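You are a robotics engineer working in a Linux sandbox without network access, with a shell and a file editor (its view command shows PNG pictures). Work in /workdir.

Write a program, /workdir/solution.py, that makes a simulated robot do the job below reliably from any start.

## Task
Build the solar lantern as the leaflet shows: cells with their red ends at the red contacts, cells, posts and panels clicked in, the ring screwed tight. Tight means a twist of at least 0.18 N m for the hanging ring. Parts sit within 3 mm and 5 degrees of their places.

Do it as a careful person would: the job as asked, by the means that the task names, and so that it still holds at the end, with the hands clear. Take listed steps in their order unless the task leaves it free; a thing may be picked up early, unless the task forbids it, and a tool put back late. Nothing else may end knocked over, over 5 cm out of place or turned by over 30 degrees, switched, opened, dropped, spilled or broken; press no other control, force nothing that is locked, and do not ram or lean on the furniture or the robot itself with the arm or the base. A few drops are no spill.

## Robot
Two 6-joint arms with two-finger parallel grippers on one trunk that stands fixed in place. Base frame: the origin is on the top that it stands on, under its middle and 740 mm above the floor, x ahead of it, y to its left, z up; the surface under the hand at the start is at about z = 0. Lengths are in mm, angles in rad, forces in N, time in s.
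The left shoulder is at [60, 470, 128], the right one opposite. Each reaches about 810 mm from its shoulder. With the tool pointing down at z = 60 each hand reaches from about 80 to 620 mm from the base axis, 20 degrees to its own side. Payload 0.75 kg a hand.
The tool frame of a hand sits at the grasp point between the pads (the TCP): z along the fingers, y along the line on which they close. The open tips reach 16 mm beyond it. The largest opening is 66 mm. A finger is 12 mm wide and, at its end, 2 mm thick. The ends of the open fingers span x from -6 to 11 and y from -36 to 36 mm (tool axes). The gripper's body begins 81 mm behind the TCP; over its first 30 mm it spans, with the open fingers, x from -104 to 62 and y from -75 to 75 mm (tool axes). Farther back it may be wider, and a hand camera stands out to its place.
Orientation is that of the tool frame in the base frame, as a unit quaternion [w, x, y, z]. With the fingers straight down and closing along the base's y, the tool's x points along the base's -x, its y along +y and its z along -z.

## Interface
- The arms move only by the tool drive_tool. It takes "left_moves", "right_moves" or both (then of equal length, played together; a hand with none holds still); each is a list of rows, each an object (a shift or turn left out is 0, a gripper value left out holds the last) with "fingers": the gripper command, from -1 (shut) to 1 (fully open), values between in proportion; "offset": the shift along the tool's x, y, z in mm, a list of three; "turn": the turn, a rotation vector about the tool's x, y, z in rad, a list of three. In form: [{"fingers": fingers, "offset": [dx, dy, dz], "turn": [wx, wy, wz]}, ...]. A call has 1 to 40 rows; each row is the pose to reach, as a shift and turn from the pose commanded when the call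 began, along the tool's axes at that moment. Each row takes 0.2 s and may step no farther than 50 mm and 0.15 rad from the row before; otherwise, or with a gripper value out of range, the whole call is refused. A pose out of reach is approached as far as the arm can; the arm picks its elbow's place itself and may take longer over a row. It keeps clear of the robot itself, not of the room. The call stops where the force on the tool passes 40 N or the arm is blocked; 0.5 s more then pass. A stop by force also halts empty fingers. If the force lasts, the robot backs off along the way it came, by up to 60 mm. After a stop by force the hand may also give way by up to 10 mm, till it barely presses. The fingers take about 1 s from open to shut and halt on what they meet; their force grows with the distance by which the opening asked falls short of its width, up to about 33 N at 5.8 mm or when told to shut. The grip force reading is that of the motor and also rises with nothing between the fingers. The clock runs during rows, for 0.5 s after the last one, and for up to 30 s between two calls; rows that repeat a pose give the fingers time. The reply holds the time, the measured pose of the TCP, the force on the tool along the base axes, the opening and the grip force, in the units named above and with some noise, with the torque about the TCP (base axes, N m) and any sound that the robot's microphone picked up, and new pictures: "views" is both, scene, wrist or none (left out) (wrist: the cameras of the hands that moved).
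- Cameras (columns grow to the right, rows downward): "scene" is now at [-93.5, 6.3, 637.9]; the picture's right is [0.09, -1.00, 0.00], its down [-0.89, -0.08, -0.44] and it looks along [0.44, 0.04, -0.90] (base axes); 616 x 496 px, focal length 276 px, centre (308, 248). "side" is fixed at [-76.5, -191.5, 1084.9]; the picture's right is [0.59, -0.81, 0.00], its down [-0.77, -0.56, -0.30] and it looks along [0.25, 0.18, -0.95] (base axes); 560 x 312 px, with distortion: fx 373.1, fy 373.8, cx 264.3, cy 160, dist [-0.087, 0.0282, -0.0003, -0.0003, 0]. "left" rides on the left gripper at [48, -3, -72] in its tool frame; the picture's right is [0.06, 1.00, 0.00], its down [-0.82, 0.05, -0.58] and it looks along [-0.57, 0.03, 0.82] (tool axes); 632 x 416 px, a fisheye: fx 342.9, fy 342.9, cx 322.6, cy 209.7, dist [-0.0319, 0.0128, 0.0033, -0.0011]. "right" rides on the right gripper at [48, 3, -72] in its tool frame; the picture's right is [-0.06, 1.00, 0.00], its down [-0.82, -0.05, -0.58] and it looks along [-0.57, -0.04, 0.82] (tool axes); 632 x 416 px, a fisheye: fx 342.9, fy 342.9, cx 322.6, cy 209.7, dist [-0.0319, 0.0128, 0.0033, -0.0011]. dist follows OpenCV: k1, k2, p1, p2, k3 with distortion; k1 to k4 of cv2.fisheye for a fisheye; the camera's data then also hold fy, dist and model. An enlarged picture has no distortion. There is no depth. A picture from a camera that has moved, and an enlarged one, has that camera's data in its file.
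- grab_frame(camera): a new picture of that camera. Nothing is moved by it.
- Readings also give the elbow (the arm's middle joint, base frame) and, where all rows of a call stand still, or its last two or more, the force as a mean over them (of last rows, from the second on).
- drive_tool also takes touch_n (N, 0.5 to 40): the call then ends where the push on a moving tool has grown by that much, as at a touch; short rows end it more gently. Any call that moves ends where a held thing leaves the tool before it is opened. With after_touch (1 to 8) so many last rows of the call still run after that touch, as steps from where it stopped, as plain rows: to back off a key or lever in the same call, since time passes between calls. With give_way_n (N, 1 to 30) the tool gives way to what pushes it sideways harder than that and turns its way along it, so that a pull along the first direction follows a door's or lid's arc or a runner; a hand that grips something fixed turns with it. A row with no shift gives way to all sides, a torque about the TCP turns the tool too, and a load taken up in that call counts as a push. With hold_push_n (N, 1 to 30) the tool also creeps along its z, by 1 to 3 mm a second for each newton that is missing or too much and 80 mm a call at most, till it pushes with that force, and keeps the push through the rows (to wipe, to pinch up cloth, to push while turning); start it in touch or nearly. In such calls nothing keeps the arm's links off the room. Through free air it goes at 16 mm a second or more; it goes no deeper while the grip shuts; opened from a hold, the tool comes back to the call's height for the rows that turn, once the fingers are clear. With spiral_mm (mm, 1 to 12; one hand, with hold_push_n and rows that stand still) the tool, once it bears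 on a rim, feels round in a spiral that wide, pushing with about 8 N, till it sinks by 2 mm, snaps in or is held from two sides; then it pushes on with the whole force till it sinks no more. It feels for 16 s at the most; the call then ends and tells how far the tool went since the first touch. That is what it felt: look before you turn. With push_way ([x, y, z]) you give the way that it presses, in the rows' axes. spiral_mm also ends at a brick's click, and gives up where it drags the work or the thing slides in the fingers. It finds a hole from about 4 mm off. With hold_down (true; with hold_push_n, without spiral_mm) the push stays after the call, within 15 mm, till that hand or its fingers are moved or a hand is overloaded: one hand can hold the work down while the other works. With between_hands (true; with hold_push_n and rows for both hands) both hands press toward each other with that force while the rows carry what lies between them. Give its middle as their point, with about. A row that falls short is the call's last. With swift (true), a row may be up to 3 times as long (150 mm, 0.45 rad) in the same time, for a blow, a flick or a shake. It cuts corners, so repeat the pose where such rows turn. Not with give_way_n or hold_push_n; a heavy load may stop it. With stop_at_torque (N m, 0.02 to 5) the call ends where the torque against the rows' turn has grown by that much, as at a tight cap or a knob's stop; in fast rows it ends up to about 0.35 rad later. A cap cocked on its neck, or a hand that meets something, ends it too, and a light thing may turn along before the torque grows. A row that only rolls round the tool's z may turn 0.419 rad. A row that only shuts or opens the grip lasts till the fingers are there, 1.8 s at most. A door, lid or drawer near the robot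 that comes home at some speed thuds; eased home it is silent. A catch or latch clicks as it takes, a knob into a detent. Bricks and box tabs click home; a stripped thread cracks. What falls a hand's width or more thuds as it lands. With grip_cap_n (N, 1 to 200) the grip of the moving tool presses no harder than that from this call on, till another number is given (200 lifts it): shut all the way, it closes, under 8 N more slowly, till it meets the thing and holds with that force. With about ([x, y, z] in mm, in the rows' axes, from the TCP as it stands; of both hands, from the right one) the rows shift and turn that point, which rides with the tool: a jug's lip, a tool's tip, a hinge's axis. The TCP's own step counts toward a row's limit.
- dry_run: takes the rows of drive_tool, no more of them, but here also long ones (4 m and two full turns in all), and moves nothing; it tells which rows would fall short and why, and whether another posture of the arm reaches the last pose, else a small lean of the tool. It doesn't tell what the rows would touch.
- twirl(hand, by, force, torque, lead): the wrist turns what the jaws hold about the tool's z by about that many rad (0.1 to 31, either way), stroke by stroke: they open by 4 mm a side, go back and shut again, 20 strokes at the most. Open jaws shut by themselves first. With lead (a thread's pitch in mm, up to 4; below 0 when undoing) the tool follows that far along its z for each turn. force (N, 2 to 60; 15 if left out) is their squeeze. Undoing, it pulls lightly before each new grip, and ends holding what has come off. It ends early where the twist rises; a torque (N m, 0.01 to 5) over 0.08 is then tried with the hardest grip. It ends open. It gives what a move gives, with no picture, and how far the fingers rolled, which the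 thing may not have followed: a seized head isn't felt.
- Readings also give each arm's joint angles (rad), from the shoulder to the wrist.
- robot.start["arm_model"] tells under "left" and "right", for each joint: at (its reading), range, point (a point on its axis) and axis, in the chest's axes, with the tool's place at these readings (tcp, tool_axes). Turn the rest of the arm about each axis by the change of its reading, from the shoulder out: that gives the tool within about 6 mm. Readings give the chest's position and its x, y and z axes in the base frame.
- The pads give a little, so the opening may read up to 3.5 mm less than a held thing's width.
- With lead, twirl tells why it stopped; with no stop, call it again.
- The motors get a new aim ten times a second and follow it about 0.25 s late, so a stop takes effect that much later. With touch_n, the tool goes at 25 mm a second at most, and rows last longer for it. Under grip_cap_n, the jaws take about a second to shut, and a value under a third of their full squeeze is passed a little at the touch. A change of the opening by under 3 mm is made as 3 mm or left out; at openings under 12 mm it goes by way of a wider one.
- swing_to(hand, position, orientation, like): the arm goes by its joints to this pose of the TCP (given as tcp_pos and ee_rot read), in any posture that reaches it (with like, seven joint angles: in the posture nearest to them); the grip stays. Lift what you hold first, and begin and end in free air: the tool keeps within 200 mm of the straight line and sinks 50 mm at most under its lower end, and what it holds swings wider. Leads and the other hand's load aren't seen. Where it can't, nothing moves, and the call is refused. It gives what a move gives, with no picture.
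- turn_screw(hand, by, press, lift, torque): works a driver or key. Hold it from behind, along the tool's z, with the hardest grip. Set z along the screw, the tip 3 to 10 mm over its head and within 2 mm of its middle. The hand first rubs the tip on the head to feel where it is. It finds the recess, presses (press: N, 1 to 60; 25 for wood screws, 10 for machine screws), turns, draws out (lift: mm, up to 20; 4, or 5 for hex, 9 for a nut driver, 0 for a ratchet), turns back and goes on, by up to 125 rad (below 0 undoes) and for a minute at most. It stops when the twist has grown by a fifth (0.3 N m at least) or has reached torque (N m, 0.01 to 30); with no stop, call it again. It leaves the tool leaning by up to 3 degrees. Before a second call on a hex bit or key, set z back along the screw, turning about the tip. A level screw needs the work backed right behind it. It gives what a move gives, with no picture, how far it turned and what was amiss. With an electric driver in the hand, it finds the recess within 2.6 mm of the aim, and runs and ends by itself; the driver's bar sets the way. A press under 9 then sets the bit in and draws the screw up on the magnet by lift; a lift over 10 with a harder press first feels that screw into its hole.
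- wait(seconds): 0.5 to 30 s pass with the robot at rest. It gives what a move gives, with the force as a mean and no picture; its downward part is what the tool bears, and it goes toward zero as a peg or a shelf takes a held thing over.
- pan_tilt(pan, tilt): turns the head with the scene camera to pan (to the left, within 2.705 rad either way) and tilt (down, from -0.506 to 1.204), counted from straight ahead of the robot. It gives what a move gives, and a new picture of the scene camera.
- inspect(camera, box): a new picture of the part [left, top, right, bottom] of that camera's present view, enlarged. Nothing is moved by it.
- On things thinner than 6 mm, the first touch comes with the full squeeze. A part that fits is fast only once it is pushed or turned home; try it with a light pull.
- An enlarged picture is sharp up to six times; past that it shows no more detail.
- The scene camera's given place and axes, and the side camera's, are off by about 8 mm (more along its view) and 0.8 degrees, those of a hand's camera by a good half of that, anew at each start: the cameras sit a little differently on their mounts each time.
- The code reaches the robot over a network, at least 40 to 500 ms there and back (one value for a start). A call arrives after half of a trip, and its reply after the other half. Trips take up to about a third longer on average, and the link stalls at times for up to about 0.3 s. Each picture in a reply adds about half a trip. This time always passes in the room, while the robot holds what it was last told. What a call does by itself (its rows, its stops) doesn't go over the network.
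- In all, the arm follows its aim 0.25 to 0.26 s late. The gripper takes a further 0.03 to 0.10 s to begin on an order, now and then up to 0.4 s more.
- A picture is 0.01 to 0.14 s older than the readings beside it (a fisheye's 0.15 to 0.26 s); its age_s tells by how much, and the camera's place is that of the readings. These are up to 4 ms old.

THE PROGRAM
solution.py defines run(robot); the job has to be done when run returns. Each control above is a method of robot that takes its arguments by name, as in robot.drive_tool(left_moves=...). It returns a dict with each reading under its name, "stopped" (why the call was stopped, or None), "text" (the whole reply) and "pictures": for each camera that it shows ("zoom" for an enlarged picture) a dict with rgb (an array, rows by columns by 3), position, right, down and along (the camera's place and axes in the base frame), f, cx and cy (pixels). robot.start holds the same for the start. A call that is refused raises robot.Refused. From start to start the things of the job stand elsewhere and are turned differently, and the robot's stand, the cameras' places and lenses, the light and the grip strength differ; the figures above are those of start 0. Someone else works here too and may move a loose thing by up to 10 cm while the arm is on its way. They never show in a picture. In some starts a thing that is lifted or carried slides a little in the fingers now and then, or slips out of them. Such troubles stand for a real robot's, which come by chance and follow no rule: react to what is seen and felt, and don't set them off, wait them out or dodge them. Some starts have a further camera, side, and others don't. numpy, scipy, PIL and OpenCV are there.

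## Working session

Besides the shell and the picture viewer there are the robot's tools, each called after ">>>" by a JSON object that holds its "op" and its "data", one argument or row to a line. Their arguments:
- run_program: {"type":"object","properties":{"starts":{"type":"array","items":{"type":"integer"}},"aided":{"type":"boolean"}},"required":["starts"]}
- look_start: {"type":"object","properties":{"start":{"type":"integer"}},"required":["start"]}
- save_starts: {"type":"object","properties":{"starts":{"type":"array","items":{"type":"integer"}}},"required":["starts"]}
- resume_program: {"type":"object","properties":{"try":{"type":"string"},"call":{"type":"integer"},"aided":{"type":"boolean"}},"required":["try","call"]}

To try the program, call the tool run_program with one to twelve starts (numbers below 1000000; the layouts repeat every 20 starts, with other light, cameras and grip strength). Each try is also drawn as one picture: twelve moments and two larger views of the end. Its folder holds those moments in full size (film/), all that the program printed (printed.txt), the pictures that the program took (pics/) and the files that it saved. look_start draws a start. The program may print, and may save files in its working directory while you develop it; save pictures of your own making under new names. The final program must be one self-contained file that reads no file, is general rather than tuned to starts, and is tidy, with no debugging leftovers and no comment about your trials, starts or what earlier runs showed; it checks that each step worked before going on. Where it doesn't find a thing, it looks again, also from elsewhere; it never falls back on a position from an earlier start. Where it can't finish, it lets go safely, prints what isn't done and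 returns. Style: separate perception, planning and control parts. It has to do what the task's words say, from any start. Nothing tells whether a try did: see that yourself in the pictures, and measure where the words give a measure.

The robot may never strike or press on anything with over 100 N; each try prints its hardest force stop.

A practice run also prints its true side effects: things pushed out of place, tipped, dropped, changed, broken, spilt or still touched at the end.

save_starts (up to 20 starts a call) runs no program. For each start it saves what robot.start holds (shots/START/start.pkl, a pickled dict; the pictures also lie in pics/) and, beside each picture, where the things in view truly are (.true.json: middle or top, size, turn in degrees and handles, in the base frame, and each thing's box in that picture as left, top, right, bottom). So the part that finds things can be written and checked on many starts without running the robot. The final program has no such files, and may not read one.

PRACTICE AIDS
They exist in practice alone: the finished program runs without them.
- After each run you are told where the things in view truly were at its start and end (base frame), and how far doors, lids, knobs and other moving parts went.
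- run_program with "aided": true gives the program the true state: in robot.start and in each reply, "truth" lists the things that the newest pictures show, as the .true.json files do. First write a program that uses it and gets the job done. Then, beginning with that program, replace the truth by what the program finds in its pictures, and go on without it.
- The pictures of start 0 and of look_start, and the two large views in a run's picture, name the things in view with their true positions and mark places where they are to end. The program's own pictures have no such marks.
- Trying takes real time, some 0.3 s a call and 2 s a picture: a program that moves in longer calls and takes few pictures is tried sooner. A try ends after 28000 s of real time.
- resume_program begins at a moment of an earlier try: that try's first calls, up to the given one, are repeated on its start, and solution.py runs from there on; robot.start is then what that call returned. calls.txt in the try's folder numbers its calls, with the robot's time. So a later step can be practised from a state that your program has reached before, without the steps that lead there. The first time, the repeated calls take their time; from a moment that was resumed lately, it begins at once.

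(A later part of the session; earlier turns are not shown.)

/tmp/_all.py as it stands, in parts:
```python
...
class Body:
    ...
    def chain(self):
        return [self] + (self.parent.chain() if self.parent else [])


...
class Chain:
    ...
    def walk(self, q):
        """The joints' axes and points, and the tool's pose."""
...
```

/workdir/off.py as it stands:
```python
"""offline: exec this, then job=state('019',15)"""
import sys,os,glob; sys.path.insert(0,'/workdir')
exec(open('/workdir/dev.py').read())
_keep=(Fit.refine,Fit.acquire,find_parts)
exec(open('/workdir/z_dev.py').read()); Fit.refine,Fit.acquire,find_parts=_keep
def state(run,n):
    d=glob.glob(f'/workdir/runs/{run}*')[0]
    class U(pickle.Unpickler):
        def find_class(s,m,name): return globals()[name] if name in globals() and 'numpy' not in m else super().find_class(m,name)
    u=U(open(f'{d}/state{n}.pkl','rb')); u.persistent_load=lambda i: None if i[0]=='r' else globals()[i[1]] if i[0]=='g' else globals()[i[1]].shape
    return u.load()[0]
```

```bash
cd /workdir && grep -n "reach" -B6 runs/*start35/log.txt | head -40 | cut -c1-260; grep -h "reach" runs/*/log.txt | grep CALL | sed 's/.*out of reach//' | cut -c1-150 | sed 's/[0-9.]\+/N/g' | sort | uniq -c
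```

```text
54-[93 174s] refine [50] base 0.82/1070 ; base -0.0 -0.0 0.0 |-0.0 0.0 0.0
55-[94 180s] < travel Room (340.0,422.9,240.0 y170.5 l180.0)  miss [ 0.7  -1.4  -0.09][ 0.26 -0.13 -0.19] F[-5.8 -0.4 -4.6] w66.0
56-[96 182s] acquire [51] finger 1.00/60, finger 0.97/59 ; right.cam -1.7 1.7 7.5 |-0.3 -0.1 0.1
57-[100 190s] acquire [52] base 0.63/368 ; right.tool 6.7 6.2 -3.6 |-3.5 0.1 -0.4
58-[102 192s] refine [53] base 0.71/1393 ; base 0.0 -0.2 0.2 |-0.0 -0.1 -0.1
59-[102 192s] refine [54] base 0.72/1395 ; base 0.0 -0.0 0.0 |0.0 -0.0 -0.0
60:[103 198s] CALL drive_tool None ["right hand out of reach, approached as far as the arm can: row 13 (row 13: the arm would meet the robot's body; short by 7.0 mm and 0.0 rad)"]
61-[105 199s] acquire [55] base 0.77/417 ; right.tool -3.1 3.0 -3.2 |-0.5 0.8 0.2
62-[107 200s] refine [56] base 0.80/1547 ; base 0.2 -0.4 0.5 |-0.3 -0.2 0.5
63-[107 200s] refine [57] base 0.80/1546 ; base 0.0 -0.0 -0.0 |-0.0 -0.0 -0.0
64:[108 206s] CALL drive_tool None ['right hand out of reach, approached as far as the arm can: row 14 (row 14: the arm is stretched; short by 6.0 mm and 0.122 rad)']
65-[110 207s] acquire [58] base 0.78/349 ; right.tool -2.5 -2.1 1.7 |-0.5 -0.0 0.1
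66-[112 209s] refine [59] base 0.66/1215 ; base 0.2 0.3 0.5 |0.1 0.0 0.0
67-[112 209s] refine [60] base 0.66/1211 ; base -0.0 0.0 0.0 |0.0 0.0 0.0
68:[113 213s] CALL drive_tool None ['right hand out of reach, approached as far as the arm can: row 2 (row 2: the arm is stretched; short by 8.0 mm and 0.07 rad)']
69:[114 214s] CALL drive_tool None ['right hand out of reach, approached as far as the arm can: row 1 (row 1: the arm is stretched; short by 2.0 mm and 0.07 rad)']
      3 , approached as far as the arm can: row N (row N: the arm is stretched; short by N mm and N rad)']
      2 , approached as far as the arm can: row N (row N: the arm would meet the robot's body; short by N mm and N rad)"]
```

```bash
cd /workdir && cat src/c_track.py
```

```text
# ---------------------------------------------------------------- perception: fitting shapes to pictures

OPPONENT = np.array([[1 / 3, 1 / 3, 1 / 3], [1.3, -1.3, 0], [-0.65, -0.65, 1.3]]).T
SLIDE = 26


def tone(rgb):
    """Log brightness and two log colour ratios."""
    return np.log(np.maximum(rgb, 0) + 25.0) @ OPPONENT


class View:
    """A picture and the frame of the camera that took it."""

    def __init__(self, picture, camera):
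        self.camera = camera
        self.rgb = np.asarray(picture["rgb"], np.float32)
        self.height, self.width = self.rgb.shape[:2]
        self.f = float(picture["f"])
        self.centre = np.array([picture["cx"], picture["cy"]]) - 0.5
        self.dist = np.array(picture["dist"]) if picture.get("model") == "fisheye" else None
        self.smooth = cv2.GaussianBlur(self.rgb, (0, 0), 0.7)
        self.halved, self.gradients = None, {}

    def coarser(self, level):
        """The same view at 1 / 2 ** level of its size."""
        if level == 0:
            return self
        if self.halved is None:
            half = self.halved = copy.copy(self)
            half.smooth = cv2.pyrDown(self.smooth)
            half.height, half.width = half.smooth.shape[:2]
            half.f, half.centre, half.gradients = self.f / 2, self.centre / 2, {}
        return self.halved.coarser(level - 1)

    def slopes(self, scale):
        """The gradients of the three tones in the picture shrunk by scale, with a blank border."""
        if scale not in self.gradients:
            small = cv2.resize(self.smooth, None, fx=1 / scale, fy=1 / scale, interpolation=cv2.INTER_AREA)
            tones = cv2.GaussianBlur(tone(small).astype(np.float32), (0, 0), 0.8)
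            slopes = np.dstack([cv2.Sobel(tones, cv2.CV_32F, *order) / 3 for order in ((1, 0), (0, 1))])
            self.gradients[scale] = np.pad(slopes, ((SLIDE, SLIDE + 2), (SLIDE, SLIDE + 2), (0, 0)))
        return self.gradients[scale]

    def project(self, points):
        return self.project_local(self.camera.pose.inv()(np.atleast_2d(points)))

    def project_local(self, points):
        if self.dist is None:
            return points[:, :2] / np.maximum(points[:, 2:], 1.0) * self.f + self.centre
        off_axis = np.hypot(points[:, 0], points[:, 1]) + 1e-9
        angle = np.arctan2(off_axis, points[:, 2])
        bent = angle * np.polyval(np.r_[self.dist[::-1], 1], np.minimum(angle, 1.4) ** 2)
        return points[:, :2] * (bent / off_axis * self.f)[:, None] + self.centre

    def rays(self, pixels):
        xy = (np.atleast_2d(pixels) - self.centre) / self.f
        if self.dist is None:
            return unit(np.c_[xy, np.ones(len(xy))]) @ self.camera.pose.R.T
        bent = np.hypot(xy[:, 0], xy[:, 1]) + 1e-9
        angle = bent
        for _ in range(6):
            angle = bent / np.polyval(np.r_[self.dist[::-1], 1], angle ** 2)
        return np.c_[xy * (np.sin(angle) / bent)[:, None], np.cos(angle)] @ self.camera.pose.R.T

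    def on_level(self, pixels, z):
        """Where the rays through these pixels meet the level z."""
        rays, eye = self.rays(pixels), self.camera.pose.p
        return eye + rays * ((z - eye[2]) / rays[:, 2:])

    def scale(self, body):
        """Pixels to the millimetre, at a body."""
        return self.f / np.linalg.norm(body.centre - self.camera.pose.p)

    def inside(self, pixels, margin=0):
        return ((pixels >= margin) & (pixels < [self.width - 1 - margin, self.height - 1 - margin])).all(-1)

    def colours(self, pixels):
        grid = np.asarray(pixels, np.float32).reshape(len(pixels), -1, 2)
        return cv2.remap(self.smooth, grid, None, cv2.INTER_LINEAR, borderMode=cv2.BORDER_REPLICATE)


def cast(bodies, eye, rays):
    """What each ray meets first: its distance, expected tone, the tone's spread and the body."""
    on_table = -rays[:, 2:] * (600 + eye[2]) > eye[2]
    paint = np.where(on_table, PAINTS["table"], PAINTS["room"]).astype(float)
    depth, upward, met = np.full(len(rays), np.inf), np.ones(len(rays)), np.full(len(rays), -1)
    for index, body in enumerate(bodies):
        pose = body.pose
        reach, normal, solid = body.shape.cast(pose.inv()(eye), rays @ pose.R)
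        first = reach < depth
        if first.any():
            depth[first], met[first] = reach[first], index
            upward[first] = normal[first] @ pose.R[2]
            paint[first] = np.array([PAINTS[s.paint] for s in body.shape.solids])[solid[first]]
    shade = 0.66 + 0.34 * np.maximum(upward, -0.3)
    return depth, tone(paint[:, :3] * shade[:, None]), paint[:, 3], met


class Outline:
    """Points on the edges of one body that a view should show, with the contrast expected there."""

    def __init__(self, view, body, others, spacing=5.0):
        self.view, self.body = view, body
        shape, pose, eye = body.shape, body.pose, view.camera.pose.p
        facing = shape.normals @ pose.inv()(eye) > shape.offsets
        one, two = facing[shape.edges[:, 2]], facing[shape.edges[:, 3]]
        edges = shape.edges[np.where(shape.edges[:, 4], one != two, one | two)]
        corners = view.project(pose(shape.vertices))
        lengths = np.minimum(np.linalg.norm(corners[edges[:, 0]] - corners[edges[:, 1]], axis=1), 900)
        ends = np.cumsum(np.r_[0, lengths])
        marks = np.arange(spacing / 2, ends[-1], spacing)
        index = np.searchsorted(ends, marks, side="right") - 1
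        self.ends, self.share = edges[index, :2], ((marks - ends[index]) / lengths[index])[:, None]
        start, finish = shape.vertices[self.ends[:, 0]], shape.vertices[self.ends[:, 1]]
        self.points = start + (finish - start) * self.share
        self.pixels = view.project(pose(self.points))
        along = unit(view.project(pose(self.points + 0.1 * unit(finish - start))) - self.pixels)
        self.normals = along[:, ::-1] * [1, -1]
        self.keep(view.inside(self.pixels, 4) & (view.camera.pose.inv()(pose(self.points))[:, 2] > 10))

        bodies = [body] + [b for b in others if b is not body]
        sight = pose(self.points) - eye
        self.depth = np.linalg.norm(sight, axis=1)
        self.keep(cast(bodies, eye, unit(sight))[0] > self.depth - 0.7)
        sides = [cast(bodies, eye, view.rays(self.pixels + self.normals * step)) for step in (-1.2, 1.2)]
        self.tones = np.stack([side[1] for side in sides], 1)
        self.spread = np.stack([side[2] for side in sides], 1)
        self.contrast = self.tones[:, 1] - self.tones[:, 0]
        clear = np.linalg.norm(self.contrast, axis=1) > 0.09
        clear |= (self.spread.max(1) > 1.5) & (sides[0][3] != sides[1][3])
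        for depth, _, _, met in sides:
            clear &= (met == 0) | (depth > self.depth - 4)
        self.keep(clear)

    def __len__(self):
        return len(self.points)

    def keep(self, mask):
        for name, value in list(vars(self).items()):
            if isinstance(value, np.ndarray):
                setattr(self, name, value[mask])

    def search(self, reach):
        """Find the likeliest edges of the picture across each point, up to reach pixels away."""
        steps = np.arange(-reach - 3, reach + 4)
        line = self.pixels[:, None] + self.normals[:, None] * steps[:, None]
        along = (self.normals[:, ::-1] * [1, -1])[:, None]
        profile = sum(self.view.colours(line + along * shift) for shift in (-1.5, 0, 1.5)) / 3
        steep = np.linalg.norm((profile[:, 2:] - profile[:, :-2]) @ OPPONENT, axis=2)
        left, middle, right = steep[:, 1:-3], steep[:, 2:-2], steep[:, 3:-1]
        offsets = steps[3:-3] + 0.5 * (right - left) / np.maximum(2 * middle - left - right, 1e-3)
        tones = tone(profile)
        before, after = tones[:, 1:-5], tones[:, 5:-1]
        change = after - before
        size = np.linalg.norm(change, axis=2)
        wanted = np.linalg.norm(self.contrast, axis=1)[:, None]
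        agree = (change * unit(self.contrast)[:, None]).sum(2) / (size + 1e-9)
        unsure = (self.spread.max(1) > 1.5)[:, None] & (wanted < 0.45)
        agree = np.where(unsure, np.maximum(np.abs(agree), 0.7), agree)
        worth = np.clip((agree - 0.3) / 0.55, 0, 1) * np.clip(size / (0.05 + 0.25 * wanted), 0, 1) ** 2
        for side, seen in enumerate((before, after)):
            miss = (seen - self.tones[:, side, None]) / (self.spread[:, side, None, None] * [0.55, 0.65, 0.6])
            worth = worth / (1 + (miss ** 2).sum(2) ** 2 / 4)
        worth *= (middle > left) & (middle >= right) & (middle > 2.5) & self.view.inside(line[:, 3:-3], 2)
        best = np.argsort(-worth, axis=1)[:, :4]
        self.worth = np.take_along_axis(worth, best, 1)
        self.offsets = np.take_along_axis(offsets, best, 1)

    def match(self, sigma):
        """How far each point lies from its edge, and how much that counts."""
        moved = ((self.view.project(self.body.pose(self.points)) - self.pixels) * self.normals).sum(1)
        miss = self.offsets - moved[:, None]
        weight = self.worth * np.exp(-0.5 * (miss / sigma) ** 2)
        total = weight.sum(1)
        return (weight * miss).sum(1) / (total + 1e-12), total / (total + 0.15)

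    def jacobian(self, nodes, normals=None):
        """Pixels across the edge for each twist of each free frame."""
        normals = self.normals if normals is None else normals
        world = self.body.pose(self.points)
        here = self.view.project(world)
        slope = np.stack([((self.view.project(world + 0.05 * axis) - here) * normals).sum(1) / 0.05
                          for axis in np.eye(3)], 1)
        carriers, holders = self.body.chain(), self.view.camera.chain()
        J = np.zeros((len(world), 6 * len(nodes)))
        for i, node in enumerate(nodes):
            sign = (node in carriers) - (node in holders)
            if sign:
                pose = node.pose
                J[:, 6 * i:6 * i + 6] = sign * np.c_[slope @ pose.R, np.cross(world - pose.p, slope) @ pose.R]
        return J

    def noise(self):
        """Pixel error of one point, widened since neighbours err together."""
        return 2.5 * np.hypot(0.4, 0.1 * self.view.f / self.depth)

    def trust(self):
        """Bold edges count more than faint creases."""
        return np.clip(np.linalg.norm(self.contrast, axis=1) / 0.5, 0.3, 1.3)

    def support(self):
        """The share of the points that lie on a fitting edge."""
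        if not len(self):
            return 0.0
        tolerance = np.hypot(1.0, 0.3 * self.view.f / self.depth)[:, None]
        return float(np.average(self.match(tolerance)[1] > 0.5, weights=self.trust()))


def spread(xy=0.0, z=0.0, lean=0.0, yaw=0.0):
    """Standard deviations (mm, degrees) of a frame along and about its own axes."""
    return np.r_[np.ones(2) * xy, z, np.radians(np.r_[np.ones(2) * lean, yaw])] + 1e-5


class Fit:
    """Moves free frames so that the shapes' edges fall on the pictures' edges."""

    def __init__(self, free, others):
        self.nodes = list(free)
        self.others = others
        self.priors = [node.local for node in self.nodes]
        self.stiffness = 1 / np.concatenate([free[node] for node in self.nodes]) ** 2
        self.outlines = []
        self.covariance = np.diag(1 / self.stiffness)

    def state(self):
        return [node.local for node in self.nodes]

    def restore(self, state):
        for node, local in zip(self.nodes, state):
            node.local = local

    def drift(self):
        return np.concatenate([prior.twist_to(node.local) for prior, node in zip(self.priors, self.nodes)])

    def step(self, rows):
        H, g = np.diag(self.stiffness), -self.stiffness * self.drift()
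        for J, miss, weight in rows:
            H += J.T @ (J * weight[:, None])
            g += J.T @ (miss * weight)
        self.covariance = np.linalg.inv(H)
        for node, twist in zip(self.nodes, (self.covariance @ g).reshape(-1, 6)):
            node.local = node.local.nudged(twist)

    def trace(self, sights, spacing):
        outlines = [Outline(view, body, self.others, spacing) for view, bodies in sights for body in bodies]
        return [outline for outline in outlines if len(outline)]

    def refine(self, sights, play=1.0, finest=True):
        """sights pairs each view with the bodies to fit in it; play is how far off they may be, in mm."""
        passes = [play / 2 ** i for i in range(8) if i == 0 or play / 2 ** i > 0.45]
        for error in passes[:None if finest else 3]:
            self.outlines, reaches = [], []
            for view, bodies in sights:
                for body in bodies:
                    pixels = error * view.scale(body)
                    level = int(np.clip(np.ceil(np.log2(pixels / 6)), 0, 3))
                    for outline in self.trace([(view.coarser(level), [body])], 3.0 if level else 4.5):
                        reaches.append(int(np.clip(1.5 * pixels / 2 ** level + 1, 3, 14)))
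                        outline.search(reaches[-1])
                        self.outlines.append(outline)
            jacobians = [outline.jacobian(self.nodes) for outline in self.outlines]
            for share in np.linspace(1, 0, 7):
                rows = []
                for outline, J, reach in zip(self.outlines, jacobians, reaches):
                    sigma = 0.9 * (reach / 1.8) ** share
                    miss, weight = outline.match(sigma)
                    rows.append((J, miss, weight * outline.trust() / (outline.noise() ** 2 + sigma ** 2)))
                self.step(rows)
        return self

    def support(self, bodies=None, view=None):
        """Share and number of the traced points that the pictures bear out; of some bodies or one view, if those are named."""
        chosen = [o for o in self.outlines if (bodies is None or o.body in bodies) and (view is None or o.view.camera is view.camera)]
        found = sum(o.support() * len(o) for o in chosen)
        return found / max(1, sum(map(len, chosen))), found

    def merit(self, view):
        """A view's support, marked down if it rests on few points."""
        share, count = self.support(view=view)
        return share * count / (count + 40)

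    def strain(self):
        """The farthest drift of a free frame, in standard deviations."""
        return np.abs(self.drift() * np.sqrt(self.stiffness)).max()

    def shifts(self, view, bodies, reach, count):
        """Slide the bodies' outline over the picture: its best shifts and their scores."""
        scale = max(1.0, reach / SLIDE)
        outlines = self.trace([(view, bodies)], 2.5 * scale + 2)
        if sum(map(len, outlines)) < 8:
            return outlines, []
        r = int(reach / scale + 1e-6)
        slopes = view.slopes(scale)[SLIDE - r:, SLIDE - r:]
        score = np.zeros((2 * r + 1, 2 * r + 1), np.float32)
        for o in outlines:
            wanted = np.linalg.norm(o.contrast, axis=1)
            filters = (o.normals[:, :, None] * unit(o.contrast)[:, None]).reshape(-1, 6).astype(np.float32)
            for (u, v), mix, size in zip(np.round((o.pixels + 0.5) / scale - 0.5).astype(int), filters, wanted):
                window = slopes[v:v + 2 * r + 1, u:u + 2 * r + 1]
                score += np.clip(window @ mix / (0.04 + 0.35 * size), -0.2, 1) * min(1.0, 0.3 + size)
        score /= sum(map(len, outlines)) + 10
        rows, columns = np.nonzero(score == cv2.dilate(score, np.ones((5, 5), np.uint8)))
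        best = np.argsort(-score[rows, columns])[:count]
        return outlines, [(score[rows[i], columns[i]], (np.array([columns[i], rows[i]]) - r) * scale) for i in best]

    def follow(self, outlines, shift):
        """Move the free frames so that the outlines shift by so many pixels."""
        count = sum(map(len, outlines))
        for _ in range(3):
            rows = []
            for o in outlines:
                miss = o.pixels + shift - o.view.project(o.body.pose(o.points))
                for axis in range(2):
                    J = o.jacobian(self.nodes, np.tile(np.eye(2)[axis], (len(o), 1)))
                    rows.append((J, miss[:, axis], np.full(len(o), 1.0 / count)))
            self.step(rows)

    def acquire(self, view, bodies, reach, variants=(), tries=3, play=5.0):
        """Search widely. Each variant is a frame and a twist to try on it first."""
        start, found = self.state(), []
        for node, twist in [(self.nodes[0], np.zeros(6))] + list(variants):
            self.restore(start)
            node.local = node.local.nudged(twist)
            outlines, peaks = self.shifts(view, bodies, reach, 2)
            found += [(score, shift, outlines, self.state()) for score, shift in peaks]
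        best, priors = (-1, start), self.priors
        for _, shift, outlines, state in sorted(found, key=lambda entry: -entry[0])[:tries]:
            self.restore(state)
            self.priors = state
            self.follow(outlines, shift)
            self.priors = priors
            self.refine([(view, bodies)], play, finest=False)
            share, count = self.support()
            merit = share * np.sqrt(count) * np.exp(-0.01 * (self.stiffness * self.drift() ** 2).sum())
            if merit > best[0]:
                best = merit, self.state()
        self.restore(best[1])
        return self.refine([(view, bodies)])
```

```bash
cd /workdir && cat > t_m.py <<'E'
exec(open('/workdir/off.py').read())
job=state('031_start34',5); h=job.bench.hands[1]
q=np.array([1.79,0.2,1.34,-0.43,1.37,1.03])
a,p,t=h.chain.walk(q); print(p, t.p, t.R)
for z in (-80,-130,-200): print(t([0,0,z]))
print(t([-104,0,-120]))
E
python3 t_m.py; sed -n 1,12p runs/031_start35/calls.txt | cut -c1-200; sed -n 100,106p runs/031_start35/calls.txt | cut -c1-300
```

```text
[[  60.   -469.9    80.  ]
 [  60.   -469.9   128.  ]
 [  34.39 -354.75  410.28]
 [  -9.13 -159.63  416.36]
 [ -30.87  -62.02  419.51]
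 [   5.7   -29.62  326.89]] [ 38.96  -0.05 242.94] [[-0.61 -0.71  0.35]
 [-0.64  0.7   0.31]
 [-0.47 -0.03 -0.88]]
[ 10.97 -24.91 313.64]
[ -6.52 -40.44 357.83]
[-31.01 -62.19 419.7 ]
[ 60.68  29.01 397.53]
1 0.9 s swing_to
2 4.3 s drive_tool
3 5.2 s swing_to
4 8.0 s drive_tool
5 9.2 s pan_tilt
6 9.5 s grab_frame
7 9.8 s inspect
8 10.1 s inspect
9 10.4 s inspect
10 24.3 s inspect
11 24.6 s inspect
12 24.9 s inspect
100 190.2 s grab_frame
101 191.7 s wait
102 191.9 s inspect
103 197.5 s drive_tool
104 198.7 s wait
105 198.9 s grab_frame
106 200.4 s wait
```

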